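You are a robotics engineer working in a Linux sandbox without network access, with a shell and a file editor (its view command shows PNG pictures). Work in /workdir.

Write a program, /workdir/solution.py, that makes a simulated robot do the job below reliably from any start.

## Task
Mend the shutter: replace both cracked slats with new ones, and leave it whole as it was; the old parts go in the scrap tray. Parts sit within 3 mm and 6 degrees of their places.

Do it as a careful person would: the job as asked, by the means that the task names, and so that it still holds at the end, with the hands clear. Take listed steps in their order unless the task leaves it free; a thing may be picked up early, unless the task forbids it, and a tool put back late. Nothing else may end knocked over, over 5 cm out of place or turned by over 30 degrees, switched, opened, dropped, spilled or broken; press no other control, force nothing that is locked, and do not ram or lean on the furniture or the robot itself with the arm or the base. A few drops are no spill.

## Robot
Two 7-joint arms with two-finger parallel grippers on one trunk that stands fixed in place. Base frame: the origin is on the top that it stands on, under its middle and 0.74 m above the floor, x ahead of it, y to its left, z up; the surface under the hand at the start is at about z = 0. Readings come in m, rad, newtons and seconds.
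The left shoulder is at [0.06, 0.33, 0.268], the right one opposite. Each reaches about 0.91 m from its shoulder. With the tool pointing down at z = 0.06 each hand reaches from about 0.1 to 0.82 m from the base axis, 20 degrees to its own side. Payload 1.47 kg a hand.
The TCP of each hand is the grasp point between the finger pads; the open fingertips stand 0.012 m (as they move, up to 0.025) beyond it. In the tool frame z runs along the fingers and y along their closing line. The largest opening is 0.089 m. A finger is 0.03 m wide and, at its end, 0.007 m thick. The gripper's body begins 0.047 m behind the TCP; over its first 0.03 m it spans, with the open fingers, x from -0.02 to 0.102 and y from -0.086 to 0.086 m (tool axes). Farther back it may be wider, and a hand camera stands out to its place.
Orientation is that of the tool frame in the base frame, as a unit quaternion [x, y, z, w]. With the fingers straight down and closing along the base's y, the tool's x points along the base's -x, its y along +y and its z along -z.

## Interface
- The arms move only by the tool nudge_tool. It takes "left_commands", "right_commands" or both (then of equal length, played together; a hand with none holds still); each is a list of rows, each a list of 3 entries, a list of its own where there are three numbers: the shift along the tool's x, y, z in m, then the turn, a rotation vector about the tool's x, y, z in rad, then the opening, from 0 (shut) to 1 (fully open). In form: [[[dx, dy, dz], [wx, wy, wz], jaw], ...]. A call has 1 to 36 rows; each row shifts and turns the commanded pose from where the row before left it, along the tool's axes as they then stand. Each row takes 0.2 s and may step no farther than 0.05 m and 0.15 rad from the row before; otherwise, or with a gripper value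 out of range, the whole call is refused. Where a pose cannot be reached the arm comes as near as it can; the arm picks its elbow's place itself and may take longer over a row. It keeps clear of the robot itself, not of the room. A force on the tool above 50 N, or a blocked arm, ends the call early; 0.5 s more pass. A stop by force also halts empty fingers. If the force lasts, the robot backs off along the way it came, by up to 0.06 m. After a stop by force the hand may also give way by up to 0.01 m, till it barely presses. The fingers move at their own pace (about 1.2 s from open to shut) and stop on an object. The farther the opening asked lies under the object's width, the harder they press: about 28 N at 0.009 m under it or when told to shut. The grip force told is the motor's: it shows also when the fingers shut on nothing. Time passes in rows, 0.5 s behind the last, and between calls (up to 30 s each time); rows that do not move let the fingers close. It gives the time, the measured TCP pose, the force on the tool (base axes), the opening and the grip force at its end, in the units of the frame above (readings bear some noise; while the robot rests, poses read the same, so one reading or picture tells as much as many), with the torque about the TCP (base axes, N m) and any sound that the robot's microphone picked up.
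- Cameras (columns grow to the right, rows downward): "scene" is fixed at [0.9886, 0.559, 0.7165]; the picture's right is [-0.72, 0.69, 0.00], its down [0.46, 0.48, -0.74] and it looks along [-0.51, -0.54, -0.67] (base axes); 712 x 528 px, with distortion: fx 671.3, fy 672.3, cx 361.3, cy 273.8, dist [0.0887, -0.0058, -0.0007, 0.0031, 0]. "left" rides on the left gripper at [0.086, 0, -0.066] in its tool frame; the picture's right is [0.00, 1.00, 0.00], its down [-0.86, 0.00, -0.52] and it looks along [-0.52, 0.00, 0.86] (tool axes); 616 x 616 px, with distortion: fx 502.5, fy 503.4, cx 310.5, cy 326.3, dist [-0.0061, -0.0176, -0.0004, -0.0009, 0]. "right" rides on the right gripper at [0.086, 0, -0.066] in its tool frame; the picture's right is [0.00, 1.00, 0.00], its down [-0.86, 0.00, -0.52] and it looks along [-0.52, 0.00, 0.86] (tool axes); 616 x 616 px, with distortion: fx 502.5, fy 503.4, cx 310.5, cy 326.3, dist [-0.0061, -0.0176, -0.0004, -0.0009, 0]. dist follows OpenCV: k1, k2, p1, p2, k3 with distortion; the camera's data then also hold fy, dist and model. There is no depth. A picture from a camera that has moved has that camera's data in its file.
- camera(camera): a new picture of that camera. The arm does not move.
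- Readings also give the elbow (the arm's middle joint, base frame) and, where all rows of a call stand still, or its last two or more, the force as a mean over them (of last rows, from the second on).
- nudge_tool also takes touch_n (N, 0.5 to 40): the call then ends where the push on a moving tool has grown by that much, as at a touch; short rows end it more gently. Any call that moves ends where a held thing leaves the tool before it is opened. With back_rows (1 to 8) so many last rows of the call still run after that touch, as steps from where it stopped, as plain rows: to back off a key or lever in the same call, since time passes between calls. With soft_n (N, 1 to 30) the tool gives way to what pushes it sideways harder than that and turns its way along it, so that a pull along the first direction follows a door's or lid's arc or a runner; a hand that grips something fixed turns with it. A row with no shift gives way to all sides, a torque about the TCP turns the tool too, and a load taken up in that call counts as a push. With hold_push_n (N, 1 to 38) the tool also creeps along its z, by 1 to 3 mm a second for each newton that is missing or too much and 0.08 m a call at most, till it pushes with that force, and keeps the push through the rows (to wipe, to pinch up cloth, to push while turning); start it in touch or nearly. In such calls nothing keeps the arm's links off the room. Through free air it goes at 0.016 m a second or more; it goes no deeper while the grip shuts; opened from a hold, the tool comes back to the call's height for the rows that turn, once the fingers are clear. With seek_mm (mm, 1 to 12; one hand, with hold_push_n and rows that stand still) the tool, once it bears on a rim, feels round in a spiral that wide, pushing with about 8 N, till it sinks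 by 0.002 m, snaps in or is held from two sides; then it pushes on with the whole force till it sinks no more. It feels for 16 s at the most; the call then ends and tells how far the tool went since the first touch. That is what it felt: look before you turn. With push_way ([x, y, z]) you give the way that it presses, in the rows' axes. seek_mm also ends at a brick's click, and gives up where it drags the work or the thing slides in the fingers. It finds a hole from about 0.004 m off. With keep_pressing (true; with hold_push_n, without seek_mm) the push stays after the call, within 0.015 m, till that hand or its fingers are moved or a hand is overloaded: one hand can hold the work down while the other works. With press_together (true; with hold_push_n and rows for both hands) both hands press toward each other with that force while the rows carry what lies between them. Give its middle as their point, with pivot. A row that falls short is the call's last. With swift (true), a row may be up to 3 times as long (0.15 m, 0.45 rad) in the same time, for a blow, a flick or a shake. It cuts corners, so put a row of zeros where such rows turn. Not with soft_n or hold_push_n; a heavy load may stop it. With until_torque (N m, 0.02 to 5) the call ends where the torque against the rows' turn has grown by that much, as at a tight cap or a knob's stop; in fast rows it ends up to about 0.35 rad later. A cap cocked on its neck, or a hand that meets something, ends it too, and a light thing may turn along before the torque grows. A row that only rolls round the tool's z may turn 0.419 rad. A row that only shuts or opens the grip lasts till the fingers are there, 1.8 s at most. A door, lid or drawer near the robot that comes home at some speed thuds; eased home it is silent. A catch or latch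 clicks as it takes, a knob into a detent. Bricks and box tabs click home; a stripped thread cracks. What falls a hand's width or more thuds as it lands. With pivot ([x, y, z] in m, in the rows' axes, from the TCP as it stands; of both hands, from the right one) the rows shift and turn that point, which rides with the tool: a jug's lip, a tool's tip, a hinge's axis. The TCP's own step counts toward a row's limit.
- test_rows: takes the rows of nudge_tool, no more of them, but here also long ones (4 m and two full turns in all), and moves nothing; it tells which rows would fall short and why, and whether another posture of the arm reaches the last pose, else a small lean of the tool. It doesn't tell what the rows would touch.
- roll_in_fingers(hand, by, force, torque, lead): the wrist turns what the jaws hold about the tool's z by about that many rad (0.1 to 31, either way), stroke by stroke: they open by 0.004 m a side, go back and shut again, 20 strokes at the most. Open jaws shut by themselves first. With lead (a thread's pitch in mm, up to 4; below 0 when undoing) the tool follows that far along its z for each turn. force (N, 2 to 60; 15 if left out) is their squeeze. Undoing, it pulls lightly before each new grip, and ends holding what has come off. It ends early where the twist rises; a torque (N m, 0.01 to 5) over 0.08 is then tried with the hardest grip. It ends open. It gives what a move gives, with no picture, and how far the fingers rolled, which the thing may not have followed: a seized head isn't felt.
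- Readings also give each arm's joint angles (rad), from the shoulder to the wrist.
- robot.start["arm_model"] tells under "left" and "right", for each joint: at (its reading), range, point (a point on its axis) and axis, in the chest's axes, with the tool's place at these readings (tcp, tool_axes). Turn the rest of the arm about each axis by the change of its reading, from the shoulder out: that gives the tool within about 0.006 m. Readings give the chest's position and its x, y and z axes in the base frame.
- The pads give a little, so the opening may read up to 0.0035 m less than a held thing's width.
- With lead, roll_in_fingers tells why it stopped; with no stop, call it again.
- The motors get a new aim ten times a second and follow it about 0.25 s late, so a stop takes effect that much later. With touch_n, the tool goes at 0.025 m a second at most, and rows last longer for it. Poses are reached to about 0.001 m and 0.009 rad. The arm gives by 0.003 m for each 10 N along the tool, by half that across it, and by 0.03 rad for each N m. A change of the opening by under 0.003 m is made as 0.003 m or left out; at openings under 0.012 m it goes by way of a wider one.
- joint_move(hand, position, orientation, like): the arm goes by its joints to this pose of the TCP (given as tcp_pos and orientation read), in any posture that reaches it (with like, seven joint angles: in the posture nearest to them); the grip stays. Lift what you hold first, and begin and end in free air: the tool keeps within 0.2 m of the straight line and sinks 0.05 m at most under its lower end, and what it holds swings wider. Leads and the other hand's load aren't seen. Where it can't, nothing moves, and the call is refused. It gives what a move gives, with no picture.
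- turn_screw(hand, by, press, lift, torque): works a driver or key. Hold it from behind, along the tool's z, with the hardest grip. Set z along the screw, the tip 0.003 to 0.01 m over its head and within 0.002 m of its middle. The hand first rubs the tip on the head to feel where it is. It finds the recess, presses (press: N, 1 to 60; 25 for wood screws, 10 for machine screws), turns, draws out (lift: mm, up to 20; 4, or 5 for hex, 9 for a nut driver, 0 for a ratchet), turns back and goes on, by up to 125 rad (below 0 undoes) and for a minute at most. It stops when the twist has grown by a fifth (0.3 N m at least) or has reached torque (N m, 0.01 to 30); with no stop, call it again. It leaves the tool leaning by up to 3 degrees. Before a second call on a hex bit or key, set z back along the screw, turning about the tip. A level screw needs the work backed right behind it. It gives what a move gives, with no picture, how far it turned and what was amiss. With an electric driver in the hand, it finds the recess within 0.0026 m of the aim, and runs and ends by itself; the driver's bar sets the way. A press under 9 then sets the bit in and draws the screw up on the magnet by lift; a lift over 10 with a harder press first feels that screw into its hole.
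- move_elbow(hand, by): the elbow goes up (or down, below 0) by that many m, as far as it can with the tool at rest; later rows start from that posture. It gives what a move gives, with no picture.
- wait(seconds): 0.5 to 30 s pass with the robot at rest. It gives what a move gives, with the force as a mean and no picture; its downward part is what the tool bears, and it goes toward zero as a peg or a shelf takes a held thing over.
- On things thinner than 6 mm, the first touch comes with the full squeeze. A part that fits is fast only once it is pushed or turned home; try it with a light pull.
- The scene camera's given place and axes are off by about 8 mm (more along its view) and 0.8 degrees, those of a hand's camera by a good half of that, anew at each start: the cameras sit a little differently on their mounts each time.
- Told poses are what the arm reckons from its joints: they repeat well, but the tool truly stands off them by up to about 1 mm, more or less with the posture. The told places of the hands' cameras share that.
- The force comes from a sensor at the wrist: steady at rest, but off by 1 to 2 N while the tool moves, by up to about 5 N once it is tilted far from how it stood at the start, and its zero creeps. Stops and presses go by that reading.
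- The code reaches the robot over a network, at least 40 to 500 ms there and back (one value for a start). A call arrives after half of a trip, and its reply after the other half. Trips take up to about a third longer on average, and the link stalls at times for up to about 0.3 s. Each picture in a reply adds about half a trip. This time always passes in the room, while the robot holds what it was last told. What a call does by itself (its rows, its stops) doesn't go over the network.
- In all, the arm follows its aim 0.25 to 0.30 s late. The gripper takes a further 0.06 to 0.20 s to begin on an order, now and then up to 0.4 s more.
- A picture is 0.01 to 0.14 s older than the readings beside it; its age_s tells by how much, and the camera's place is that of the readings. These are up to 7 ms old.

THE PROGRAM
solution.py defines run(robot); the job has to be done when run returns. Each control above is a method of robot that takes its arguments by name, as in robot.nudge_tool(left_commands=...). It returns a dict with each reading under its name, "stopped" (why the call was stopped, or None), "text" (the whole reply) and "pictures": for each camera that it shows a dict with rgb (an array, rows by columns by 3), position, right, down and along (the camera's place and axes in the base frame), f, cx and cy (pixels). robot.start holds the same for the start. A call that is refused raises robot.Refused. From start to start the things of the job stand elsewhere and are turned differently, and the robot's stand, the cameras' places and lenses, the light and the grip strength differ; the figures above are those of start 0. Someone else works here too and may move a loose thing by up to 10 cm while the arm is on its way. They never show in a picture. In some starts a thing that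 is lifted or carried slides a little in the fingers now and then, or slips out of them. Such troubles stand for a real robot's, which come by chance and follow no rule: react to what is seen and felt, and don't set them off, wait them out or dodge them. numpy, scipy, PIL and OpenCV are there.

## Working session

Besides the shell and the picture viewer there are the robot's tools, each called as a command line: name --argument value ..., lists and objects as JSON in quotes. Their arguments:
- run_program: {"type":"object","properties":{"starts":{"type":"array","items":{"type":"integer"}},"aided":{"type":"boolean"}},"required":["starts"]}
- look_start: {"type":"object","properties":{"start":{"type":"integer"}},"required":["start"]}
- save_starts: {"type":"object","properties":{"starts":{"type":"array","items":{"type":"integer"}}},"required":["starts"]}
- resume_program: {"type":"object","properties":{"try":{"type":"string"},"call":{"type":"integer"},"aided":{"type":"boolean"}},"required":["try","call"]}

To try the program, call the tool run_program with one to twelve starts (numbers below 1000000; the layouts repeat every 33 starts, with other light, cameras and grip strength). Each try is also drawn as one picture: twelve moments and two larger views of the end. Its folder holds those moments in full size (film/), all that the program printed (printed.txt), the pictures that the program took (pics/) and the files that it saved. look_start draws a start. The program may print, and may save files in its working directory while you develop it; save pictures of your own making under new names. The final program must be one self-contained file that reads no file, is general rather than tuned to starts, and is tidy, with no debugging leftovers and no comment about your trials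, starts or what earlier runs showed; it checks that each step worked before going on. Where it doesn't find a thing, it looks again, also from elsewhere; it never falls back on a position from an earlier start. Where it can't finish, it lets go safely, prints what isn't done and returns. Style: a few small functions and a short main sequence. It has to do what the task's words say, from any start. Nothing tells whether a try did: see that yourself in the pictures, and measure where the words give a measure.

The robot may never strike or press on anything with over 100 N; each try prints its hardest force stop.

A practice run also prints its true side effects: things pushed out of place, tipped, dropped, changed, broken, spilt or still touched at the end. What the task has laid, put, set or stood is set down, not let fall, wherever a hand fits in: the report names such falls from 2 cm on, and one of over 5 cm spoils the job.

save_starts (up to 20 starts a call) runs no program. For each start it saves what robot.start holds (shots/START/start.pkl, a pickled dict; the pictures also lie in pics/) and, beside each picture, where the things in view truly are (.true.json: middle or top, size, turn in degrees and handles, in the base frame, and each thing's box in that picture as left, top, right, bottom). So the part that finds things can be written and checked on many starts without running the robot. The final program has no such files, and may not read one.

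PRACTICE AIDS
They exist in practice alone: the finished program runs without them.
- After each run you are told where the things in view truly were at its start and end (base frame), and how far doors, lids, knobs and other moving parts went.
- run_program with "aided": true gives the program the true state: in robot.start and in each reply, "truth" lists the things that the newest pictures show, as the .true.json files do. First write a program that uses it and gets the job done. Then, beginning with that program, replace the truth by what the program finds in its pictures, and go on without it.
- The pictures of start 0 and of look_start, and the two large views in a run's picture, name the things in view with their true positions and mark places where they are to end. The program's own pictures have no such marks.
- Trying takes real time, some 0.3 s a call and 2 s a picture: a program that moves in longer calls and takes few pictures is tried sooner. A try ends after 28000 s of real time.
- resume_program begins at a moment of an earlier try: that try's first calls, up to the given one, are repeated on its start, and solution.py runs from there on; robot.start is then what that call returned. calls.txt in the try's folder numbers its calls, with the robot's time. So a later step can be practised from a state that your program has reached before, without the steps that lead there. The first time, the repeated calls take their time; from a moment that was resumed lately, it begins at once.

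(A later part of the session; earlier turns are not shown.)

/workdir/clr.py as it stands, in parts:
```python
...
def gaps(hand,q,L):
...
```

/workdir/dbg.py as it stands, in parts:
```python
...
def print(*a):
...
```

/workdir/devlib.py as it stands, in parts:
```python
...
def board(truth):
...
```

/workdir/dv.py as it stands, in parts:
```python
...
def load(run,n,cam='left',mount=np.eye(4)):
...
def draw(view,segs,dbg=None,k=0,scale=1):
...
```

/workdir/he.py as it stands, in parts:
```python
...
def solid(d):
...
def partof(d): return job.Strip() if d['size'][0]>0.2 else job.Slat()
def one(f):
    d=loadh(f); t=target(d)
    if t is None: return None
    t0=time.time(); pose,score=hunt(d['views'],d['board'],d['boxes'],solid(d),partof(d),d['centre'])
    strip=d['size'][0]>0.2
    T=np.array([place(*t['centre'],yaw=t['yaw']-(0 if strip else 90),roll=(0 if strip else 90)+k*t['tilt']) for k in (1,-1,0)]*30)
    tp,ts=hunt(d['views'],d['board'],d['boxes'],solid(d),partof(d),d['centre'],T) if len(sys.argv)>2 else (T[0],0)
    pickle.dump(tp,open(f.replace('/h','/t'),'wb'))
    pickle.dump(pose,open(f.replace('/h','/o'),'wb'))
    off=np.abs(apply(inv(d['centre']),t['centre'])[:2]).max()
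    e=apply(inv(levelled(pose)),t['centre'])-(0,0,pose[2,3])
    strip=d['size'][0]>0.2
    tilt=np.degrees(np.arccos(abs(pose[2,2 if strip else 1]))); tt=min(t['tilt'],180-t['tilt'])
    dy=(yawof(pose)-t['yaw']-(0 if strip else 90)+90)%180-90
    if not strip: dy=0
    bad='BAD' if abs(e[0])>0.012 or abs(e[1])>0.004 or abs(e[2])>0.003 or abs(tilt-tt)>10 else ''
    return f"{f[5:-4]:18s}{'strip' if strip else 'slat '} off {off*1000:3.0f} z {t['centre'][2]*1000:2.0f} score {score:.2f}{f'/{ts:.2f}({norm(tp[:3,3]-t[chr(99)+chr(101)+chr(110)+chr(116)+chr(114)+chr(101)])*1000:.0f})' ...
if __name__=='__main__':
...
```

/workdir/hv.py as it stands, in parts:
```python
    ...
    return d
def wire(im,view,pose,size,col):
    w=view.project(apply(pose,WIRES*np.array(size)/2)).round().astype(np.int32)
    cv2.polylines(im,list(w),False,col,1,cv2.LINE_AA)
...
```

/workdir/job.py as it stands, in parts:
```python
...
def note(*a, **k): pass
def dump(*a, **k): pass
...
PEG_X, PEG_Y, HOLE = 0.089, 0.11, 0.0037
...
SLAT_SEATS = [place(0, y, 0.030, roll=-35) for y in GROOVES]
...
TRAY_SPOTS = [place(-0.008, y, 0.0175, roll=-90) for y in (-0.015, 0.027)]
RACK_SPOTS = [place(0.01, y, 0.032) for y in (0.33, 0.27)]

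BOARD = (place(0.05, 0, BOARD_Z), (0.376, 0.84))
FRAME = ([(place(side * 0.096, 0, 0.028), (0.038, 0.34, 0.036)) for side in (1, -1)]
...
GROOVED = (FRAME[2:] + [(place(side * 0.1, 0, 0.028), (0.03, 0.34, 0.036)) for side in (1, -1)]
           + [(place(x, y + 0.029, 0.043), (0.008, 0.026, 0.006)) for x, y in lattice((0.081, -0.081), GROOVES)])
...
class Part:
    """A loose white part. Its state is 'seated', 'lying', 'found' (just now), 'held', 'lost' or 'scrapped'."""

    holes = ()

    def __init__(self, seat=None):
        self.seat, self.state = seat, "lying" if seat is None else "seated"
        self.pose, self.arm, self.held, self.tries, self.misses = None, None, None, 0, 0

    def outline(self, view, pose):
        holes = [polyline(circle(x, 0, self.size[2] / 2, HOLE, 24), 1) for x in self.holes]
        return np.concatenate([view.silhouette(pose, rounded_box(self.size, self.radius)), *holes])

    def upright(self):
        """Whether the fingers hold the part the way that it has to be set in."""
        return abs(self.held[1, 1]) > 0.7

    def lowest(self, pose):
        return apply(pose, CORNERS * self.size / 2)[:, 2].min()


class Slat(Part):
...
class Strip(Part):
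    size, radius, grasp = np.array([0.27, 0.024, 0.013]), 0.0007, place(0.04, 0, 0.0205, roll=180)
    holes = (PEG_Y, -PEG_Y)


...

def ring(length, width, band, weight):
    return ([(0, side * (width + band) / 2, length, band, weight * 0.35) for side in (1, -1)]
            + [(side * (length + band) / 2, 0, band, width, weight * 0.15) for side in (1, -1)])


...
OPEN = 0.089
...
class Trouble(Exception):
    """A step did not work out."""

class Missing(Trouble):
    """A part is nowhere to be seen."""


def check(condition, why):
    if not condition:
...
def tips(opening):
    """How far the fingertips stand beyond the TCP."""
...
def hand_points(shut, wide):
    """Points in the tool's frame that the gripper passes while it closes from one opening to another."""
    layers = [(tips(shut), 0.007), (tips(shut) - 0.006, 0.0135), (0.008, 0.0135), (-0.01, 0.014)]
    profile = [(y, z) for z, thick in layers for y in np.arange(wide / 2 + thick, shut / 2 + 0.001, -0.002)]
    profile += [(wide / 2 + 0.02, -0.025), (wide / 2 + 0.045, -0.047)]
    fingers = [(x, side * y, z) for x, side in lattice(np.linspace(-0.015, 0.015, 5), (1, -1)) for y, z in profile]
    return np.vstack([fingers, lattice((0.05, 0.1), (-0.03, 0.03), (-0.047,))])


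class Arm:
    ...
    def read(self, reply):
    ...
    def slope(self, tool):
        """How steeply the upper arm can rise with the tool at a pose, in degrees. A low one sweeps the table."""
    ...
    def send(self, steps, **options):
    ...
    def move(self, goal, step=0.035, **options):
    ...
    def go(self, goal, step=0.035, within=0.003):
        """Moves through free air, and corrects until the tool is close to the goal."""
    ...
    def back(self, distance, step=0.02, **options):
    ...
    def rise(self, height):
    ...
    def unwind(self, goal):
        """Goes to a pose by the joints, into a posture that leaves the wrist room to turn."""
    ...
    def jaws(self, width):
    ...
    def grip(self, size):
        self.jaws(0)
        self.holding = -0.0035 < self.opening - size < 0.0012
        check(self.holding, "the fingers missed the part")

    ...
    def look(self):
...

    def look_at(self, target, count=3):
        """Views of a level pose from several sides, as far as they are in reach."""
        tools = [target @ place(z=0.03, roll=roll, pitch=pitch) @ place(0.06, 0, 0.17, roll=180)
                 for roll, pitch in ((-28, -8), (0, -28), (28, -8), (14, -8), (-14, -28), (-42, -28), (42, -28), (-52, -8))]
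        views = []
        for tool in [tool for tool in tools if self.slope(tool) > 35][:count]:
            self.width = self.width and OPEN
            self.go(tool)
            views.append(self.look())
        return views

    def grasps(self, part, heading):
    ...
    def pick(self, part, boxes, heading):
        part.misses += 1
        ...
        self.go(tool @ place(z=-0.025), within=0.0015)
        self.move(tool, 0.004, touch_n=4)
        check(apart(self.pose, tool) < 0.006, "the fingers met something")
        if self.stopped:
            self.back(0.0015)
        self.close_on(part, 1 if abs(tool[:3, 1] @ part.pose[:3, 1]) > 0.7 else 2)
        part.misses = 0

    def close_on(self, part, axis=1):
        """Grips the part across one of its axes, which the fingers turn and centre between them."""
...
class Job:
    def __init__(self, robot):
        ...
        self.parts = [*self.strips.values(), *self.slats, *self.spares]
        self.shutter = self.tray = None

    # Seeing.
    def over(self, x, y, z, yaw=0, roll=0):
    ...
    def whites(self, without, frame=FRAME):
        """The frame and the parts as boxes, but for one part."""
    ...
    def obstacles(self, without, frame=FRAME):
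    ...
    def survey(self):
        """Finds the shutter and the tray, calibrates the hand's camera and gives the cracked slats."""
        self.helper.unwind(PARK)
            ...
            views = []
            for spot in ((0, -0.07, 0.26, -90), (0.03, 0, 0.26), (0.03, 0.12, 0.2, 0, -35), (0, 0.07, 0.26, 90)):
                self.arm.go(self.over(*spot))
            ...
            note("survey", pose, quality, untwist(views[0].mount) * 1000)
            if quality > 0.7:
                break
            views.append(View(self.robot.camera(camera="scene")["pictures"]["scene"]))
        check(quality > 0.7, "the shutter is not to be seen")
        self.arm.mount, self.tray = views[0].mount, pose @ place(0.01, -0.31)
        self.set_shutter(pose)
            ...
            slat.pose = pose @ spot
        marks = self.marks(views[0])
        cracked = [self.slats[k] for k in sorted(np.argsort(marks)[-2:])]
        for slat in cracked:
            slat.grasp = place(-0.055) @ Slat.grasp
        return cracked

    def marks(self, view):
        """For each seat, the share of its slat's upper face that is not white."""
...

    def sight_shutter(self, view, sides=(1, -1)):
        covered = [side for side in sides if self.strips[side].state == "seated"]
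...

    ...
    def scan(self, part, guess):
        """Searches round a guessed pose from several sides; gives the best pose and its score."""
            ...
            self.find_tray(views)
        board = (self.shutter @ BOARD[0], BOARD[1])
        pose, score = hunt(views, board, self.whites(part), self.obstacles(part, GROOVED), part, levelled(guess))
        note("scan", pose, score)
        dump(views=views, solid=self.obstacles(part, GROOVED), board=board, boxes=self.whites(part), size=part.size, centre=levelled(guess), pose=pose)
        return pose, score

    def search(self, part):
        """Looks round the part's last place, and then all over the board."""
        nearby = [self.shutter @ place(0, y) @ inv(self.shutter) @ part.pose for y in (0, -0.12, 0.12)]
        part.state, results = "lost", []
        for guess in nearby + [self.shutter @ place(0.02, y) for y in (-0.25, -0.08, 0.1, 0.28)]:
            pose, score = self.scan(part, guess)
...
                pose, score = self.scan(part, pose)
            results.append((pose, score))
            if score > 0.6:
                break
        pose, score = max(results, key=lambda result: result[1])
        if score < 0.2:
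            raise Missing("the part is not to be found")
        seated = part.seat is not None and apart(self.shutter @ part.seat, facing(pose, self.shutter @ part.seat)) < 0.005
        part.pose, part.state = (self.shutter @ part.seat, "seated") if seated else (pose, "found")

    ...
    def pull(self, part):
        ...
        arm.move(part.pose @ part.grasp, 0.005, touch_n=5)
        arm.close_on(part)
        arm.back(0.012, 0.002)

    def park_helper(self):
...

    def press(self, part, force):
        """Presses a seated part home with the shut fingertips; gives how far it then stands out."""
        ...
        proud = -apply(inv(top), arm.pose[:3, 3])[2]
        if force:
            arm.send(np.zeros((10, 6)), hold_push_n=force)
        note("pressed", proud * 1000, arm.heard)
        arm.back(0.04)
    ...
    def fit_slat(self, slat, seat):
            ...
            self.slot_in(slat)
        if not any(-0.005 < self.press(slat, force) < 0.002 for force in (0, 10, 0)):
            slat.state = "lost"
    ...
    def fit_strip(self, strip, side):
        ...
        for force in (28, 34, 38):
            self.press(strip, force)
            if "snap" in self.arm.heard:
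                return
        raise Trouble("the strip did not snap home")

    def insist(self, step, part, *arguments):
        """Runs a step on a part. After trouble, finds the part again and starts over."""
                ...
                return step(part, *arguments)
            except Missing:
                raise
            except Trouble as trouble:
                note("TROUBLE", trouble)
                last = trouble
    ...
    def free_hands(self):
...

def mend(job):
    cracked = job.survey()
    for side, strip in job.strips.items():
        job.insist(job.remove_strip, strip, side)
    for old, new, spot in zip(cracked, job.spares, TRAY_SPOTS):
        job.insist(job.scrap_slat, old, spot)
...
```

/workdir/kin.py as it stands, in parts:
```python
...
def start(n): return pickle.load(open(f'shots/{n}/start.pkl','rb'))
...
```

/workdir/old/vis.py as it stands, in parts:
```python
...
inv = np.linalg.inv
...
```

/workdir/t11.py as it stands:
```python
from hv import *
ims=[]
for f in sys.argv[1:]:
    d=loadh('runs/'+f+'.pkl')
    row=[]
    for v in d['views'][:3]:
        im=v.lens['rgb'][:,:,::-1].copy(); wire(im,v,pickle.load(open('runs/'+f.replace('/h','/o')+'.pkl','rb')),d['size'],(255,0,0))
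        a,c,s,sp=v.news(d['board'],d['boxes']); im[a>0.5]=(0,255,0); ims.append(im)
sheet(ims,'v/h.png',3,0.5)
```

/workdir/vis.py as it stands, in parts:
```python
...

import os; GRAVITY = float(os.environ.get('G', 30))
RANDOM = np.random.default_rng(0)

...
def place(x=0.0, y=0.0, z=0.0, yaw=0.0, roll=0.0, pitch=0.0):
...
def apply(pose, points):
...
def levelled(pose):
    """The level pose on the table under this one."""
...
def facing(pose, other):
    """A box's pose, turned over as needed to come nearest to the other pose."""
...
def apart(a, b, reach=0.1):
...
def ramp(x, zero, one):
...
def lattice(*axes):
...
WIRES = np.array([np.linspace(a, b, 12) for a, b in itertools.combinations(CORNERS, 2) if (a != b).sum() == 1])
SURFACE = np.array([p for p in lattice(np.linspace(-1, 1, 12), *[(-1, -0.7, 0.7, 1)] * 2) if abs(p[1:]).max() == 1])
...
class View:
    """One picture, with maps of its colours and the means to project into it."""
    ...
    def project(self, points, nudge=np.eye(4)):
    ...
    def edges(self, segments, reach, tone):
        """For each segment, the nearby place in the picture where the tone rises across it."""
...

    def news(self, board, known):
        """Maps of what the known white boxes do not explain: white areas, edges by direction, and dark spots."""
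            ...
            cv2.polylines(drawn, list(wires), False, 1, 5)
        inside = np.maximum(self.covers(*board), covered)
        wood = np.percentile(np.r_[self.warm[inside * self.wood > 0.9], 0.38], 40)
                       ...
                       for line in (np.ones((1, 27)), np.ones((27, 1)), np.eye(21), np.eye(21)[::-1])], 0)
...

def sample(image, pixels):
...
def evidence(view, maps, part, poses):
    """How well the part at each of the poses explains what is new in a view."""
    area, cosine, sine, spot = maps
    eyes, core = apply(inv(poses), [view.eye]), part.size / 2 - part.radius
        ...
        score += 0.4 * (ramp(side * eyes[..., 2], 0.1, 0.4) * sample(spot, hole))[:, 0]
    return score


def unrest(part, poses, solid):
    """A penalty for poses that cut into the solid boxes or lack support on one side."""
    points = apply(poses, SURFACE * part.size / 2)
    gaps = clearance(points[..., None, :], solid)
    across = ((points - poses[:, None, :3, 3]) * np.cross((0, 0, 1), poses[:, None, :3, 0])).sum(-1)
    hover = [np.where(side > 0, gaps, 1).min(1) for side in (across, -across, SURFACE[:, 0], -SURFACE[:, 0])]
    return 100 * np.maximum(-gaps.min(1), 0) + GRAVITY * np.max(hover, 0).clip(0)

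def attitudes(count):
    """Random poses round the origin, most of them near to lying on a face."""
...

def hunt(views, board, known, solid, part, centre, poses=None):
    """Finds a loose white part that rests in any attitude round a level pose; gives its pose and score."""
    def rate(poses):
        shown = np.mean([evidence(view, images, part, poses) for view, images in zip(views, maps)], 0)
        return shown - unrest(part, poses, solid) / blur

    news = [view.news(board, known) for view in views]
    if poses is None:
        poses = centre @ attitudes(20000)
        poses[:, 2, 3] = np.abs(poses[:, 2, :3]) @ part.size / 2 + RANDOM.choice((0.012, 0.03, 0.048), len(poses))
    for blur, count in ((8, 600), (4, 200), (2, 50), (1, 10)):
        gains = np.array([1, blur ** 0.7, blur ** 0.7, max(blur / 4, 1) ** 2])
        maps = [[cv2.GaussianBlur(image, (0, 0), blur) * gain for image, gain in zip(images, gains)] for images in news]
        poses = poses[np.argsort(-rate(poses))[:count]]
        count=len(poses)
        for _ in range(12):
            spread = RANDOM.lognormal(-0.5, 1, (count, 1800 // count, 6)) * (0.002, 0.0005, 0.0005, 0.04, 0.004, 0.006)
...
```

```bash
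cd /workdir && cat kin.py | head -40; python - <<'E'
import numpy as np
for run,rng in (('021_start5',(143,197)),('021_start10',(70,112))):
    print(run)
    for line in open(f'runs/{run}/joints.txt'):
        k,where,ql,qr=eval(line)
        if rng[0]<=k<=rng[1]: print(k,where[-28:],np.round(ql[:4],2),end=' | ')
    print()
E
python - <<'E'
import pickle
d=pickle.load(open('/workdir/shots/5/start.pkl','rb'))
for j in d['arm_model']['left'].items(): print(j)
E
```

```text
from vis import *
import pickle, json
np.set_printoptions(precision=3,suppress=True,linewidth=200)
def start(n): return pickle.load(open(f'shots/{n}/start.pkl','rb'))
S0=start(0)
def fk(hand,q,S=S0,points=False):
    m=S['arm_model'][hand]; T=np.eye(4); pts=[]
    for a,p,ax,x in zip(m['at'],m['point'],m['axis'],q):
        pts.append(apply(T,p))
        T=T@place(*p)@twist(np.r_[0,0,0,np.array(ax)*(x-a)])@place(*-np.array(p))
    tool=place(*m['tcp']); tool[:3,:3]=np.array(m['tool_axes']).T
    C=place(*S['chest position'])
    if points: return apply(C,pts)
    return C@T@tool
def ik(hand,goal,like):
    lo,hi=np.array(S0['arm_model'][hand]['range']).T
    f=lambda q:np.r_[untwist(inv(goal)@fk(hand,q))*[1,1,1,.3,.3,.3]*1000,(q-like)*0.3]
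    r=least_squares(f,np.clip(like,lo+.01,hi-.01),bounds=(lo,hi))
    return r.x,np.linalg.norm(r.fun[:6])
def truth(n): return json.load(open(f'shots/{n}/pics/000_scene.true.json'))['things']
if __name__=='__main__':
    for n in range(33):
        s=start(n); T=truth(n)
        fr=[t for t in T if t['name']=='shutter frame'][0]
        other=[(t['name'],t['centre'],t['size']) for t in T if 'centre' in t and not any(k in t['name'] for k in('shutter','slat','strip','scrap')) and t['centre'][2]>-0.02]
        print(n,fr['centre'][:2],fr['yaw'],'L',np.round(s['left_joint angles'],1),'R',np.round(s['right_joint angles'],1),np.round(s['right_elbow'],2),other)
021_start5
143 at>lay_in_tray>put_down>rise [ 1.09  0.48 -0.25  1.79] | 144 scrap_slat>sight_tray>go [ 0.96  0.55 -0.21  1.82] | 146 _slat>fetch_upright>fetch>go [ 0.7   0.08 -0.71  2.2 ] | 148 >fetch_upright>fetch>pick>go [ 0.7   0.08 -0.71  2.26] | 149 >fetch_upright>fetch>pick>go [ 0.75  0.25 -0.75  2.3 ] | 150 >fetch_upright>fetch>pick>go [ 0.76  0.24 -0.75  2.3 ] | 151 lat>fetch_upright>fetch>pick [ 0.7   0.31 -0.7   2.3 ] | 152 etch>pick>close_on>grip>jaws [ 0.7   0.31 -0.7   2.3 ] | 153 etch_upright>fetch>lift>back [ 0.76  0.17 -0.77  2.28] | 154 fit_slat>slot_in>line_up>go [ 0.71  0.09 -0.63  2.28] | 155 cover>free_hands>let_go>jaws [ 0.71  0.09 -0.63  2.28] | 156 cover>free_hands>let_go>back [ 0.7   0.02 -0.64  2.26] | 157 cover>free_hands>let_go>rise [ 0.7   0.02 -0.64  2.26] | 158 cover>search>scan>look_at>go [ 0.58 -0.03 -0.74  2.26] | 160 cover>search>scan>look_at>go [ 0.29 -0.46 -0.03  2.73] | 162 cover>search>scan>look_at>go [0.33 0.23 0.27 1.92] | 164 cover>search>scan>look_at>go [-0.16  0.08 -0.17  2.13] | 166 cover>search>scan>look_at>go [-0.16 -0.47  0.28  2.74] | 168 cover>search>scan>look_at>go [-0.41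  0.23  0.92  2.02] | 170 >fetch_upright>fetch>pick>go [-0.73  0.18  0.89  2.21] | 171 >fetch_upright>fetch>pick>go [-0.66  0.32  0.79  2.24] | 172 lat>fetch_upright>fetch>pick [-0.65  0.39  0.77  2.24] | 173 etch_upright>fetch>pick>back [-0.65  0.39  0.77  2.24] | 174 etch>pick>close_on>grip>jaws [-0.65  0.38  0.77  2.24] | 175 etch_upright>fetch>lift>back [-0.7   0.27  0.84  2.23] | 176 lat>fetch_upright>regrasp>go [-0.26  0.22  0.83  2.06] | 178 right>regrasp>go>raise_elbow [-0.26  0.22  0.83  2.06] | 179 lat>fetch_upright>regrasp>go [-0.26  0.22  0.83  2.06] | 180 t_slat>fetch_upright>regrasp [-0.26  0.22  0.83  2.06] | 181 ch_upright>regrasp>grip>jaws [-0.26  0.22  0.83  2.07] | 182 t>fetch_upright>regrasp>jaws [-0.26  0.22  0.83  2.06] | 183 t>fetch_upright>regrasp>back [-0.28  0.12  0.84  1.94] | 184 lat>fetch_upright>regrasp>go [-0.27  0.12  0.84  1.94] | 185 lat>fetch_upright>regrasp>go [-0.27  0.14  0.83  1.98] | 187 t_slat>fetch_upright>regrasp [-0.2   0.24  0.8   2.03] | 188 t>regrasp>close_on>grip>jaws [-0.2   0.24  0.8   2.03] | 189 t>fetch_upright>regrasp>jaws [-0.2   0.24  0.8   2.03] | 190 ght>regrasp>park_helper>back [-0.2   0.24  0.8   2.03] | 191 ght>regrasp>park_helper>rise [-0.2   0.24  0.8   2.03] | 192 t>regrasp>park_helper>unwind [-0.2   0.24  0.8   2.03] | 193 fit_slat>square_up>go [-0.65  0.2   0.94  2.22] | 194 fit_slat>square_up [-0.61  0.3   0.9   2.24] | 195 fit_slat>square_up>back [-0.66  0.22  0.96  2.23] | 196 fit_slat>slot_in>line_up>go [-0.96  0.55  1.23  2.34] | 
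021_start10
71 _slat>fetch_upright>fetch>go [ 0.    0.13 -0.36  2.12] | 73 >fetch_upright>fetch>pick>go [ 0.    0.15 -0.35  2.15] | 74 >fetch_upright>fetch>pick>go [ 0.05  0.26 -0.39  2.2 ] | 75 >fetch_upright>fetch>pick>go [ 0.04  0.27 -0.39  2.2 ] | 76 lat>fetch_upright>fetch>pick [ 0.02  0.32 -0.37  2.21] | 77 etch>pick>close_on>grip>jaws [ 0.02  0.32 -0.37  2.21] | 78 etch_upright>fetch>lift>back [ 0.04  0.21 -0.4   2.18] | 79 fit_slat>slot_in>line_up>go [ 0.1   0.09 -0.2   2.27] | 80 cover>free_hands>let_go>jaws [ 0.1   0.09 -0.2   2.27] | 81 cover>free_hands>let_go>back [ 0.08  0.04 -0.22  2.24] | 82 cover>free_hands>let_go>rise [ 0.08  0.04 -0.22  2.24] | 83 cover>search>scan>look_at>go [-0.01  0.03 -0.3   2.19] | 85 cover>search>scan>look_at>go [-0.08 -0.53  0.21  2.78] | 87 cover>search>scan>look_at>go [-0.31  0.18  0.83  2.05] | 89 cover>search>scan>look_at>go [-0.77  0.17  0.35  2.03] | 91 cover>search>scan>look_at>go [-0.61 -0.52  0.57  2.7 ] | 93 cover>search>scan>look_at>go [-1.47 -0.52  1.66  2.14] | 95 >fetch_upright>fetch>pick>go [-2.76 -0.52  2.19  1.97] | 96 >fetch_upright>fetch>pick>go [-2.73 -0.56  2.25  2.04] | 97 lat>fetch_upright>fetch>pick [-2.7  -0.6   2.28  2.06] | 98 etch>pick>close_on>grip>jaws [-2.7  -0.6   2.27  2.06] | 99 etch_upright>fetch>lift>back [-2.74 -0.53  2.21  2.  ] | 100 fit_slat>square_up>go [-1.78 -0.26  1.81  2.28] | 101 fit_slat>square_up [-1.88 -0.32  1.91  2.29] | 102 cover>free_hands>let_go>jaws [-1.88 -0.32  1.91  2.29] | 103 cover>free_hands>let_go>back [-1.74 -0.25  1.76  2.27] | 104 cover>free_hands>let_go>rise [-1.63 -0.21  1.65  2.25] | 105 cover>search>scan>look_at>go [-1.65  0.2   1.35  2.18] | 107 cover>search>scan>look_at>go [-1.02 -1.    1.03  2.66] | 109 cover>search>scan>look_at>go [-1.4  -1.17  1.47  2.06] |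 111 cover>search>scan>look_at>go [-1.67 -0.5   1.44  2.22] | 
('at', [0.96587, -0.48782, -0.33912, 2.15723, -0.15673, 1.4488, -2.45795])
('range', [[-3.05433, 3.05433], [-2.02458, 2.05949], [-3.05433, 3.05433], [-0.05236, 3.15905], [-3.05433, 3.05433], [-1.65806, 3.10669], [-3.05433, 3.05433]])
('point', [[0.06, 0.33, 0.0], [0.06, 0.33, 0.0], [-0.0181, 0.443, 0.2589], [0.0211, 0.4169, 0.2821], [0.2997, 0.2059, 0.3167], [0.2997, 0.2059, 0.3167], [0.3587, 0.1578, 0.2198]])
('axis', [[0.0, 0.0, -1.0], [0.8226, 0.5686, 0.0], [0.2665, -0.3856, -0.8833], [0.6087, 0.7779, -0.1559], [-0.7699, 0.6266, 0.1207], [0.6311, 0.7757, -0.001], [-0.0001, 0.0014, 1.0]])
('slides', [False, False, False, False, False, False, False])
('tcp', [0.3587, 0.1576, 0.07])
('tool_axes', [[-1.0, -0.0006, -0.0001], [-0.0006, 1.0, -0.0014], [0.0001, -0.0014, -1.0]])
```

```bash
cd /workdir && grep -n -A32 "plan left 0.753" runs/021_start11/log.txt | grep -v "TRUE.*slat" | cut -c1-175; grep -B12 "plan left 0.753" runs/021_start11/log.txt | cut -c1-170; grep -B8 -A6 "passed its limit" runs/021_start10/log.txt | cut -c1-330
```

```text
425:    # plan left 0.753 [ 0.  -2.9 -0.3 -8.   0.  -0. ] 0.042
426-298 l t=566 fit_strip>fetch_upright>fetch>pick>go p=[0.5847, -0.0885, 0.1142] f=[-0.1, 0.6, 0.4] o=0.0428  
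427-299 l t=568 fit_strip>fetch_upright>fetch>pick>go p=[0.5906, -0.0951, 0.0613] f=[0.1, 0.5, 0.4] o=0.0428  
428-300 l t=568 fit_strip>fetch_upright>fetch>pick>go p=[0.5899, -0.0947, 0.0592] f=[0.7, 0.2, 0.4] o=0.0428  
429-301 l t=570 fit_strip>fetch_upright>fetch>pick p=[0.5902, -0.095, 0.0517] f=[0.1, 0.5, 0.1] o=0.0428  STOP TOUCH
430-    # TROUBLE the fingers met something
431-302 l t=571 recover>free_hands>let_go>jaws p=[0.5914, -0.0969, 0.0535] f=[3.5, -3.2, -1.0] o=0.0545  
432-303 l t=572 recover>free_hands>let_go>back p=[0.5872, -0.0924, 0.0816] f=[0.2, 0.7, -0.1] o=0.0547  
433-304 l t=573 recover>free_hands>let_go>rise p=[0.5864, -0.0916, 0.1505] f=[-0.2, 0.4, -0.4] o=0.0547  
434-305 l t=576 recover>search>scan>look_at>go p=[0.5086, -0.0696, 0.2072] f=[0.1, 0.6, 0.3] o=0.0888  
435-306 PIC left recover>search>scan>look_at>look
436-307 l t=578 recover>search>scan>look_at>go p=[0.4959, -0.1719, 0.1851] f=[-0.1, 0.3, 0.5] o=0.0888  
437-308 PIC left recover>search>scan>look_at>look
438-309 l t=580 recover>search>scan>look_at>go p=[0.5229, -0.144, 0.1998] f=[0.2, 1.1, 0.6] o=0.0888  
439-310 PIC left recover>search>scan>look_at>look
440-    # scan [ 0.5669 -0.1271  0.016 ] ypr=[44.98  0.28  0.41] 2.507
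441-    # plan left 0.496 [ 0.  -2.9 -0.3 -8.   0.  -0. ] 0.042
442-311 l t=596 fit_strip>fetch_upright>fetch>pick>go p=[0.5856, -0.0881, 0.1159] f=[-0.1, 0.5, 0.4] o=0.0421  
443-312 l t=596 fit_strip>fetch_upright>fetch>pick>go p=[0.5917, -0.0947, 0.062] f=[0.1, 0.3, 0.6] o=0.0421  
444-313 l t=599 fit_strip>fetch_upright>fetch>pick p=[0.5936, -0.0964, 0.0375] f=[-1.0, 0.4, 3.3] o=0.0423  
445-314 l t=600 fit_strip>fetch_upright>fetch>pick>close_on>grip>jaws p=[0.5931, -0.0959, 0.0376] f=[-1.3, 1.3, 4.4] o=0.0253  
446-    # TROUBLE the fingers missed the part
447-315 l t=602 recover>free_hands>let_go>jaws p=[0.593, -0.0961, 0.0374] f=[-0.2, -0.1, 0.6] o=0.0375  
448-316 l t=603 recover>free_hands>let_go>back p=[0.5902, -0.093, 0.065] f=[0.0, 0.4, 0.2] o=0.0375  
449-317 l t=604 recover>free_hands>let_go>rise p=[0.5899, -0.0936, 0.1499] f=[-0.1, 0.4, 0.2] o=0.0375  
450-318 l t=607 recover>search>scan>look_at>go p=[0.5081, -0.0681, 0.2067] f=[-0.1, 0.2, 0.1] o=0.0883  
451-319 PIC left recover>search>scan>look_at>look
452-320 l t=609 recover>search>scan>look_at>go p=[0.4955, -0.172, 0.1856] f=[-0.1, 0.3, 0.1] o=0.0883  
453-321 PIC left recover>search>scan>look_at>look
454-322 l t=611 recover>search>scan>look_at>go p=[0.5232, -0.1428, 0.1997] f=[0.2, 0.2, 0.4] o=0.0883  
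455-323 PIC left recover>search>scan>look_at>look
456-    # scan [ 0.5669 -0.1271  0.0159] ypr=[45.25 -0.33  0.39] 2.525
457-    # plan left 0.614 [ 0.  -2.9 -0.3 -8.   0.  -0. ] 0.042
    # in [ 0.0434 -0.1371  3.0895  2.8891  7.6938  0.0518]
289 l t=553 fit_strip>peg_on>sink>jaws p=[0.4226, 0.0749, 0.0723] f=[0.1, 0.6, 0.3] o=0.0368  
290 l t=554 fit_strip>press>back p=[0.4214, 0.0743, 0.1071] f=[-0.1, 1.1, 0.1] o=0.0368  
291 l t=555 fit_strip>press>jaws p=[0.4213, 0.0741, 0.1076] f=[0.2, 0.5, 0.3] o=0.0  
292 l t=556 fit_strip>press>go p=[0.3943, 0.0452, 0.0969] f=[0.1, 0.7, 0.4] o=0.0  
293 l t=559 fit_strip>press p=[0.3942, 0.0451, 0.0847] f=[0.1, 0.9, 0.9] o=0.0  STOP TOUCH
294 l t=561 fit_strip>press p=[0.3946, 0.0447, 0.0835] f=[-11.3, 10.5, 29.2] o=0.0 snap 
    # pressed 1.200 snap
295 l t=563 fit_strip>press>back p=[0.3938, 0.0454, 0.1106] f=[0.2, 0.8, 0.1] o=0.0  
296 l t=565 fit_strip>fetch_upright>fetch>go p=[0.595, -0.0992, 0.1502] f=[0.2, 0.6, 0.0] o=0.04  
297 PIC left fit_strip>fetch_upright>fetch>look
    # lying [ 0.5662 -0.1273  0.0146] ypr=[44.98  0.1   0.12] 1.000
    # plan left 0.753 [ 0.  -2.9 -0.3 -8.   0.  -0. ] 0.042
369 l t=858 fit_strip>peg_on>go p=[0.3954, 0.199, 0.0851] f=[-0.5, 0.0, -0.1] o=0.0239  
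370 l t=862 fit_strip>peg_on>sink p=[0.3959, 0.2, 0.0735] f=[-0.6, -0.4, 0.3] o=0.0239  STOP TOUCH
    # in [ 0.2293  0.2536  1.4066  4.4024 -0.7964 -3.3916]
371 l t=863 fit_strip>peg_on>sink>jaws p=[0.3959, 0.2, 0.0734] f=[-0.6, -0.2, 0.3] o=0.0369  
372 l t=864 fit_strip>press>back p=[0.3955, 0.2001, 0.1088] f=[-0.4, -0.1, 0.4] o=0.0369  
373 l t=866 fit_strip>press>jaws p=[0.3955, 0.2, 0.1086] f=[-0.4, -0.1, 0.4] o=0.0  
374 l t=867 fit_strip>press>go p=[0.3955, 0.1596, 0.0975] f=[-0.8, -0.2, 0.6] o=0.0  
375 l t=869 fit_strip>press p=[0.3958, 0.1605, 0.0849] f=[-0.7, -0.3, 1.1] o=0.0  STOP TOUCH
376 l t=870 fit_strip>press p=[0.3975, 0.1599, 0.0835] f=[-1.9, 0.5, 3.2] o=0.0 snap STOP stopped in row 3 (left hand): the force on the tool passed its limit at 50 N (the readings are from after the stop); the commanded pose is now the measured one
    # pressed 1.400 snap
377 l t=872 fit_strip>press>back p=[0.3973, 0.1595, 0.1243] f=[-0.8, 0.1, 0.2] o=0.0  
378 l t=874 fit_strip>fetch_upright>fetch>go p=[0.6398, 0.1995, 0.1486] f=[-0.5, -0.2, 0.3] o=0.04  
379 PIC left fit_strip>fetch_upright>fetch>look
    # lying [0.6399 0.1607 0.0163] ypr=[90.1   0.19 -0.01] 1.000
    # plan left -1.600 [ 0.  -0.   1.5  0.   0.  -0. ] 0.040
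```

```bash
cd /workdir && python - <<'E'
s=open('vis.py').read()
s=s.replace("import os; GRAVITY = float(os.environ.get('G', 30))\n","")
s=s.replace('''    return 100 * np.maximum(-gaps.min(1), 0) + GRAVITY * np.max(hover, 0).clip(0)''',
'''    return 100 * np.maximum(-gaps.min(1), 0) + 30 * np.max(hover, 0).clip(0) + 0.08 * ramp(tilt, 0.995, 0.97)''')
s=s.replace('''    """A penalty for poses that cut into the solid boxes or lack support on one side."""
    points = apply(poses, SURFACE * part.size / 2)
''','''    """A penalty for poses that cut into the solid boxes, lack support on one side or stand aslant."""
    points, tilt = apply(poses, SURFACE * part.size / 2), np.abs(poses[:, 2, 1:3]).max(1)
''')
s=s.replace("return shown - unrest(part, poses, solid) / blur","return shown + (0.08 - unrest(part, poses, solid)) / blur") if False else s
open('vis.py','w').write(s)

s=open('job.py').read()
def rep(a,b):
    global s
    assert s.count(a)==1,(s.count(a),a)
    s=s.replace(a,b)
rep('''class Missing(Trouble):
    """A part is nowhere to be seen."""


''','')
rep('''    layers = [(tips(shut), 0.007), (tips(shut) - 0.006, 0.0135), (0.008, 0.0135), (-0.01, 0.014)]
''','''    layers = [(tips(shut), 0.007)] + [(z, 0.0138) for z in np.arange(tips(shut) - 0.006, -0.015, -0.005)]
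''')
rep("self.holding = -0.0035 < self.opening - size < 0.0012","self.holding = size - 0.0035 < self.opening < 1.07 * size + 0.001")
rep('''    def look_at(self, target, count=3):
        """Views of a level pose from several sides, as far as they are in reach."""
        tools = [target @ place(z=0.03, roll=roll, pitch=pitch) @ place(0.06, 0, 0.17, roll=180)
                 for roll, pitch in ((-28, -8), (0, -28), (28, -8), (14, -8), (-14, -28), (-42, -28), (42, -28), (-52, -8))]
        views = []
        for tool in [tool for tool in tools if self.slope(tool) > 35][:count]:
            self.width = self.width and OPEN
            self.go(tool)
            views.append(self.look())
        return views
''','''    def look_at(self, target):
        """Views of a level pose from three sides that are in reach, a little different each time."""
        leans = np.array([(-28, -8), (0, -24), (28, -8), (14, -8), (-14, -28), (-42, -28), (42, -28), (-52, -8)])
        tools = [target @ place(0, 0, 0.03, *angles) @ place(0.06, 0, 0.17, roll=180)
                 for angles in np.insert(leans, 0, 0, 1) + RANDOM.uniform(-6, 6, (len(leans), 3))]
        views = []
        self.jaws(OPEN)
        for tool in [tool for tool in tools if self.slope(tool) > 35][:3]:
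            self.unwind(tool)
            views.append(self.look())
        return views
''')
rep('''        self.move(tool, 0.004, touch_n=4)
        check(apart(self.pose, tool) < 0.006, "the fingers met something")
        if self.stopped:
            self.back(0.0015)
        self.close_on(part, 1 if abs(tool[:3, 1] @ part.pose[:3, 1]) > 0.7 else 2)
''','''        on_its_side = abs(tool[:3, 1] @ part.pose[:3, 1]) < 0.7
        self.move(tool @ place(z=0.0025 * on_its_side), 0.004, touch_n=4)
        check(apart(self.pose, tool) < 0.006, "the fingers met something")
        if self.stopped:
            self.back(0.001)
        self.close_on(part, 1 + on_its_side)
''')
rep('''        """Looks round the part's last place, and then all over the board."""
        nearby = [self.shutter @ place(0, y) @ inv(self.shutter) @ part.pose for y in (0, -0.12, 0.12)]
        part.state, results = "lost", []
        for guess in nearby + [self.shutter @ place(0.02, y) for y in (-0.25, -0.08, 0.1, 0.28)]:
            pose, score = self.scan(part, guess)
            if score > 0.2 and norm(pose[:2, 3] - guess[:2, 3]) > 0.06:
                pose, score = self.scan(part, pose)
            results.append((pose, score))
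            if score > 0.6:
                break
        pose, score = max(results, key=lambda result: result[1])
        if score < 0.2:
            raise Missing("the part is not to be found")
''','''        """Looks round the part's last place, then all over the board, until a find is clear or has been confirmed."""
        nearby = [self.shutter @ place(0, y) @ inv(self.shutter) @ part.pose for y in (0, -0.12, 0.12)]
        part.state, finds = "lost", []
        for guess in nearby + [self.shutter @ place(0.02, y) for y in (-0.25, -0.08, 0.1, 0.28)]:
            finds.append(self.scan(part, guess))
            pose, score = finds[-1]
            if score > 0.9 and norm(pose[:2, 3] - guess[:2, 3]) < 0.06:
                break
            if score > 0.06:
                finds.append(self.scan(part, pose))
                again, second = finds[-1]
                if second > 0.9 or score + second > 0.36 and apart(pose, facing(again, pose)) < 0.025:
                    break
        pose, score = max(finds, key=lambda find: find[1])
        check(score > 0.12, "the part is not to be found")
''')
rep('''    def press(self, part, force):''','''    def press(self, part, *forces):''')
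rep('''        if force:
            arm.send(np.zeros((10, 6)), hold_push_n=force)
''','''        for force in forces:
            arm.send(np.zeros((7, 6)), hold_push_n=force)
''')
rep("self.press(slat, force) < 0.002 for force in (0, 10, 0))","self.press(slat, *forces) < 0.002 for forces in ((), (10,), ()))")
rep("            self.press(strip, force)\n","            self.press(strip, force / 2, force)\n")
rep('''            except Missing:
                raise
            except Trouble as trouble:
''','''            except (Trouble, self.robot.Refused) as trouble:
''')
rep('''        marks = self.marks(views[0])
        cracked = [self.slats[k] for k in sorted(np.argsort(marks)[-2:])]
        for slat in cracked:
            slat.grasp = place(-0.055) @ Slat.grasp
        return cracked
''','''        for slat in self.cracked:
            slat.grasp = place(-0.055) @ Slat.grasp
''')
rep('''            if quality > 0.7:
                break
            views.append(View(self.robot.camera(camera="scene")["pictures"]["scene"]))
        check(quality > 0.7, "the shutter is not to be seen")
''','''            self.cracked = [slat for slat in self.slats if marred(views[0], pose @ slat.seat)]
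            if quality > 0.7 and len(self.cracked) == 2:
                break
            views.append(View(self.robot.camera(camera="scene")["pictures"]["scene"]))
        else:
            raise Trouble("no shutter with two cracked slats is to be seen")
''')
rep('''"""Finds the shutter and the tray, calibrates the hand's camera and gives the cracked slats."""''','''"""Finds the shutter and its cracked slats, and calibrates the hand's camera on it."""''')
old=s[s.index("    def marks(self, view):"):s.index("    def sight_shutter(")]
rep(old,'''    def inspect(self):
        """Looks the mended shutter over from well above it."""
        self.arm.jaws(OPEN)
        self.arm.rise(0.2)
        self.arm.unwind(self.over(0.03, 0.07, 0.3))
        self.arm.go(self.over(*OVERVIEWS[0]))
        view = self.arm.look()
        self.sight_shutter(view)
        check(not any(marred(view, self.shutter @ seat) for seat in SLAT_SEATS), "a slat does not look sound")

''')
rep("for spot in ((0, -0.07, 0.26, -90), (0.03, 0, 0.26), (0.03, 0.12, 0.2, 0, -35), (0, 0.07, 0.26, 90)):","for spot in OVERVIEWS:")
rep("RACK_SPOTS = [place(0.01, y, 0.032) for y in (0.33, 0.27)]\n","""RACK_SPOTS = [place(0.01, y, 0.032) for y in (0.33, 0.27)]
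OVERVIEWS = ((0, -0.07, 0.26, -90), (0.03, 0, 0.26), (0.03, 0.12, 0.2, 0, -35), (0, 0.07, 0.26, 90))
""")
rep('''def ring(length''','''def marred(view, seat):
    """Whether the upper face of the slat in a seat is not all white."""
    face = lattice(np.linspace(-0.06, 0.06, 60), [-Slat.size[1] / 2], np.linspace(-0.006, 0.012, 12))
    note("white", sample(view.white, view.project(apply(seat, face))).mean())
    return sample(view.white, view.project(apply(seat, face))).mean() < 0.75


def ring(length''')
rep("        self.shutter = self.tray = None\n","        self.shutter, self.tray, self.cracked = None, None, []\n")
old=s[s.index("\n\ndef mend(job):"):]
rep(old,'''
    def undone(self):
        counts = {"old slats to scrap": 2 - sum(slat.state == "scrapped" for slat in self.slats),
                  "new slats to fit": sum(slat.state != "seated" for slat in self.spares),
                  "cover strips to snap on": sum(not strip.snapped for strip in self.strips.values())}
        return ", ".join(f"{count} {work}" for work, count in counts.items() if count) or "the final check"


def mend(job):
    job.survey()
    for side, strip in job.strips.items():
        job.insist(job.remove_strip, strip, side)
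    for old, new, spot in zip(job.cracked, job.spares, TRAY_SPOTS):
        job.insist(job.scrap_slat, old, spot)
        job.insist(job.fit_slat, new, old.seat)
    for side in (-1, 1):
        job.insist(job.fit_strip, job.strips[side], side)
    job.inspect()


def run(robot):
    job = Job(robot)
    try:
        mend(job)
        print("Done: both cracked slats are replaced and lie in the scrap tray, and the cover strips are back on.")
    except (Trouble, robot.Refused) as why:
        with contextlib.suppress(Trouble, robot.Refused):
            job.free_hands()
        print(f"Not done: {job.undone()}; {why}.")
''')
rep("    holes = (PEG_Y, -PEG_Y)\n","    holes, snapped = (PEG_Y, -PEG_Y), True\n")
rep('''        arm.close_on(part)
        arm.back(0.012, 0.002)''','''        arm.close_on(part)
        part.snapped = False
        arm.back(0.012, 0.002)''')
rep('''            if "snap" in self.arm.heard:
                return
''','''            strip.snapped = "snap" in self.arm.heard
            if strip.snapped:
                return
''')
open('job.py','w').write(s)
E
export OMP_NUM_THREADS=1; python he.py "021_start17/h(113|155|181|223|143)|021_start10/h(088|094|140|236)|021_start5/h(163|169)|021_start8/h(070|088|206|218|224|236)|020_start1/h(087|112)|020_start7/h(156|171)" | cut -c5- | sed 's/slat  //; s/yaw 0 //; s/  */ /g'
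```

```text
start1/h087 off 41 z 45 score 0.12 err [ -4. -5. -19.] tilt 88/54 BAD
start1/h112 off 17 z 45 score 0.14 err [-5. 1. -2.] tilt 52/54 
start7/h156 off 58 z 22 score 0.65 err [-1. -1. 1.] tilt 34/34 
start7/h171 off 3 z 23 score 0.76 err [-1. 2. -6.] tilt 10/40 BAD
start10/h088 off 55 z 21 score 0.50 err [ -7. -13. -4.] tilt 6/29 BAD
start10/h094 off 12 z 21 score 0.50 err [ 1. 0. -1.] tilt 29/29 
start10/h140 off 405 z 50 score 0.11 err [ -3. 254. 15.] tilt 83/0 BAD
start10/h236 off 25 z 50 score 0.32 err [ 1. -2. 0.] tilt 0/0 
start17/h113 off 7 z 50 score 0.37 err [-2. 1. -1.] tilt 6/0 
start17/h143 off 375 z 50 score 0.08 err [ 3. 224. 18.] tilt 87/0 BAD
start17/h155 off 25 z 50 score 0.31 err [-2. -1. -2.] tilt 7/0 
start17/h181 off 4 z 50 score 0.44 err [-1. 1. 1.] tilt 4/0 
start17/h223 off 23 z 50 score 0.26 err [ 2. -2. -1.] tilt 5/0 
start5/h163 off 65 z 30 score 0.42 err [-1. -2. 5.] tilt 34/15 BAD
start5/h169 off 2 z 30 score 1.17 err [-1. -0. 1.] tilt 14/15 
start8/h070 off 53 z 46 score 0.18 err [-16. -3. -4.] tilt 81/70 BAD
start8/h088 off 3 z 46 score 0.17 err [-10. -3. -2.] tilt 81/70 BAD
start8/h206 off 44 z 45 score 0.09 err [ 6. -6. -19.] tilt 86/55 BAD
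start8/h218 off 76 z 45 score 0.26 err [-10. -0. -4.] tilt 54/55 BAD
start8/h224 off 9 z 45 score 0.05 err [ 5. -9. -20.] tilt 85/55 BAD
start8/h236 off 22 z 45 score 0.13 err [ 3. -0. -1.] tilt 53/55 
```

```bash
cd /workdir && python - <<'E'
s=open('vis.py').read()
def rep(a,b):
    global s
    assert s.count(a)==1,(s.count(a),a)
    s=s.replace(a,b)
rep(" + 0.08 * ramp(tilt, 0.995, 0.97)","")
rep('''    """A penalty for poses that cut into the solid boxes, lack support on one side or stand aslant."""
    points, tilt = apply(poses, SURFACE * part.size / 2), np.abs(poses[:, 2, 1:3]).max(1)
''','''    """A penalty for poses that cut into the solid boxes or lack support on one side."""
    points = apply(poses, SURFACE * part.size / 2)
''')
rep('''        return shown - unrest(part, poses, solid) / blur
''','''        flat = ramp(np.abs(poses[:, 2, part.size.argmin()]), 0.97, 0.995)
        return shown + 0.2 * flat * shown.clip(0, 0.4) - unrest(part, poses, solid) / blur
''')
old=s[s.index("    def news(self"):s.index("        inside = ")]
rep(old,'''    def draw(self, boxes):
        """The masks of the pixels that show the boxes, and of those on their edges."""
        covered, drawn = np.zeros((2, *self.warm.shape), np.float32)
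        for pose, size in boxes:
            wires = self.project(apply(pose, WIRES * size / 2)).round().astype(np.int32)
            cv2.fillConvexPoly(covered, cv2.convexHull(wires.reshape(-1, 2)), 1)
            cv2.polylines(drawn, list(wires), False, 1, 5)
        return covered, drawn

    def news(self, board, known, cracked):
        """Maps of what the known white boxes do not explain: white areas, edges by direction, holes and cracks."""
        covered, drawn = self.draw(known)
''')
rep('''        return self.clear * np.float32([area, edge * np.cos(turn), edge * np.sin(turn), ramp(spot, 0.3, 0.7)])''',
'''        stain = cv2.erode(covered, np.ones((7, 7))) * (1 - self.draw(cracked)[0]) * (1 - pale)
        return self.clear * np.float32([area, edge * np.cos(turn), edge * np.sin(turn), ramp(spot, 0.3, 0.7), stain])''')
rep("area, cosine, sine, spot = maps","area, cosine, sine, spot, stain = maps")
rep('''    return score


def unrest''','''    if part.cracked:
        crack = lattice(np.linspace(-0.05, 0.05, 9), [part.size[1] / 2], (-0.002, 0.002)) * np.where((0, 1, 0), np.sign(eyes), 1)
        score += np.abs(eyes[:, 0, 1]) * sample(stain, view.project(apply(poses, crack))).mean(1)
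    return score


def unrest''')
rep("def hunt(views, board, known, solid, part, centre, poses=None):","def hunt(views, news, solid, part, centre):")
rep('''    news = [view.news(board, known) for view in views]
    if poses is None:
        poses = centre @ attitudes(20000)
        poses[:, 2, 3] = np.abs(poses[:, 2, :3]) @ part.size / 2 + RANDOM.choice((0.012, 0.03, 0.048), len(poses))
''','''    poses = centre @ attitudes(20000)
    poses[:, 2, 3] = np.abs(poses[:, 2, :3]) @ part.size / 2 + RANDOM.choice((0.012, 0.03, 0.048), len(poses))
''')
rep("        count=len(poses)\n","")
rep("max(blur / 4, 1) ** 2])","max(blur / 4, 1) ** 2, 1])")
open('vis.py','w').write(s)

s=open('job.py').read()
rep('''        board = (self.shutter @ BOARD[0], BOARD[1])
        pose, score = hunt(views, board, self.whites(part), self.obstacles(part, GROOVED), part, levelled(guess))
''','''        board = (self.shutter @ BOARD[0], BOARD[1])
        cracked = [(slat.pose, slat.size) for slat in self.slats if slat.cracked and slat is not part]
        news = [view.news(board, self.whites(part), cracked) for view in views]
        pose, score = hunt(views, news, self.obstacles(part, GROOVED), part, levelled(guess))
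''')
rep("dump(views=views, solid","dump(views=views, cracked=cracked, is_cracked=part.cracked, solid")
rep("    holes = ()\n","    holes, cracked = (), False\n")
rep('''            self.cracked = [slat for slat in self.slats if marred(views[0], pose @ slat.seat)]
            if quality > 0.7 and len(self.cracked) == 2:
''','''            cracked = [slat for slat in self.slats if marred(views[0], pose @ slat.seat)]
            if quality > 0.7 and len(cracked) == 2:
''')
rep('''        for slat in self.cracked:
            slat.grasp = place(-0.055) @ Slat.grasp
''','''        for slat in cracked:
            slat.cracked, slat.grasp = True, place(-0.055) @ Slat.grasp
        return cracked
''')
rep('''"""Finds the shutter and its cracked slats, and calibrates the hand's camera on it."""''','''"""Finds the shutter, calibrates the hand's camera on it and gives the cracked slats."""''')
rep("self.shutter, self.tray, self.cracked = None, None, []","self.shutter = self.tray = None")
rep("    job.survey()\n","    cracked = job.survey()\n")
rep("zip(job.cracked,","zip(cracked,")
open('job.py','w').write(s)

s=open('he.py').read()
a=s.index("    t0=time.time()"); b=s.index("    pickle.dump(pose,open(f.replace('/h','/o')")
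s=s[:a]+'''    part=partof(d); part.cracked='cracked' in t['name']; ts=0
    pose,score=hunt(d['views'],[v.news(d['board'],d['boxes'],cracked(d)) for v in d['views']],solid(d),part,d['centre'])
'''+s[b:]
s=s.replace("score {score:.2f}{f'/{ts:.2f}({norm(tp[:3,3]-t[chr(99)+chr(101)+chr(110)+chr(116)+chr(114)+chr(101)])*1000:.0f})' if ts else ''}","{'C' if part.cracked else ' '} score {score:.2f}")
open('he.py','w').write(s)
s=open('hv.py').read()
s=s.replace("def wire(","""def cracked(d):
    return d.get('cracked') or [(p,s) for p,s in d['boxes'] if any('cracked' in t['name'] and norm(p[:3,3]-t['centre'])<0.012 for t in d['truth'])]
def wire(""").replace("a,c,s,sp=v.news(d['board'],d['boxes'])","a,c,s,sp,st=v.news(d['board'],d['boxes'],cracked(d)); sp=np.maximum(sp,st)")
open('hv.py','w').write(s)
E
sed -i "s/a,c,s,sp=v.news(d\['board'\],d\['boxes'\])/a,c,s,sp,st=v.news(d['board'],d['boxes'],cracked(d)); im[st>0.5]=(0,0,255)/" t11.py
export OMP_NUM_THREADS=1; python he.py "021_start17/h(113|181|143)|021_start10/h(094|236|248|291|297)|021_start8/h(070|088|106|112|206|218|224|236|248|254|212)|020_start1/h(087|112|118)|020_start7/h(171)|021_start3/h(128|177|183)" | cut -c5- | sed 's/slat  //; s/yaw 0 //; s/  */ /g'
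```

```text
start1/h087 off 41 z 45 C score 0.66 err [-1. 0. -2.] tilt 53/54 
start1/h112 off 17 z 45 C score 0.43 err [-1. 0. -2.] tilt 53/54 
start1/h118 off 197 z 45 C score 0.08 err [ -8. -361. -16.] tilt 77/54 BAD
start7/h171 off 3 z 23 score 0.84 err [-1. 2. -6.] tilt 10/40 BAD
start10/h094 off 12 z 21 score 0.58 err [ 1. 0. -1.] tilt 29/29 
start10/h236 off 25 z 50 C score 0.99 err [ 1. -2. 0.] tilt 0/0 
start10/h248 off 4 z 50 C score 1.06 err [ 2. -3. 0.] tilt 0/0 
start10/h291 off 250 z 50 C score 0.05 err [ -10. -296. 0.] tilt 0/0 BAD
start10/h297 off 430 z 50 C score 0.03 err [-226. -375. 28.] tilt 81/0 BAD
start17/h113 off 7 z 50 score 0.45 err [-2. 1. -1.] tilt 6/0 
start17/h143 off 375 z 50 score 0.13 err [ -9. 221. 18.] tilt 44/0 BAD
start17/h181 off 4 z 50 score 0.52 err [-1. 1. 1.] tilt 4/0 
start3/h128 off 25 z 50 C score 1.06 err [ 1. -2. 0.] tilt 0/0 
start3/h177 off 253 z 50 C score 0.05 err [ -9. -298. 0.] tilt 0/0 BAD
start3/h183 off 292 z 50 C score 0.06 err [-219. -105. -14.] tilt 82/0 BAD
start8/h070 off 53 z 46 C score 0.26 err [-3. -0. 0.] tilt 71/70 
start8/h088 off 3 z 46 C score 0.30 err [-11. -3. -3.] tilt 81/70 BAD
start8/h106 off 186 z 46 C score 0.25 err [-13. -13. -10.] tilt 85/70 BAD
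start8/h112 off 366 z 46 C score 0.02 err [-259. -303. 23.] tilt 90/70 BAD
start8/h206 off 44 z 45 C score 0.49 err [ 1. -0. -1.] tilt 52/55 
start8/h212 off 164 z 45 C score 0.16 err [ 0. -4. 5.] tilt 9/55 BAD
start8/h218 off 76 z 45 C score 0.47 err [-9. -0. -3.] tilt 54/55 BAD
start8/h224 off 9 z 45 C score 0.54 err [ 1. -1. -1.] tilt 53/55 
start8/h236 off 22 z 45 C score 0.53 err [ 3. -0. -1.] tilt 53/55 
start8/h248 off 202 z 45 C score 0.04 err [ -20. -247. -4.] tilt 0/55 BAD
start8/h254 off 152 z 45 C score 0.07 err [-161. -92. -8.] tilt 11/55 BAD
```

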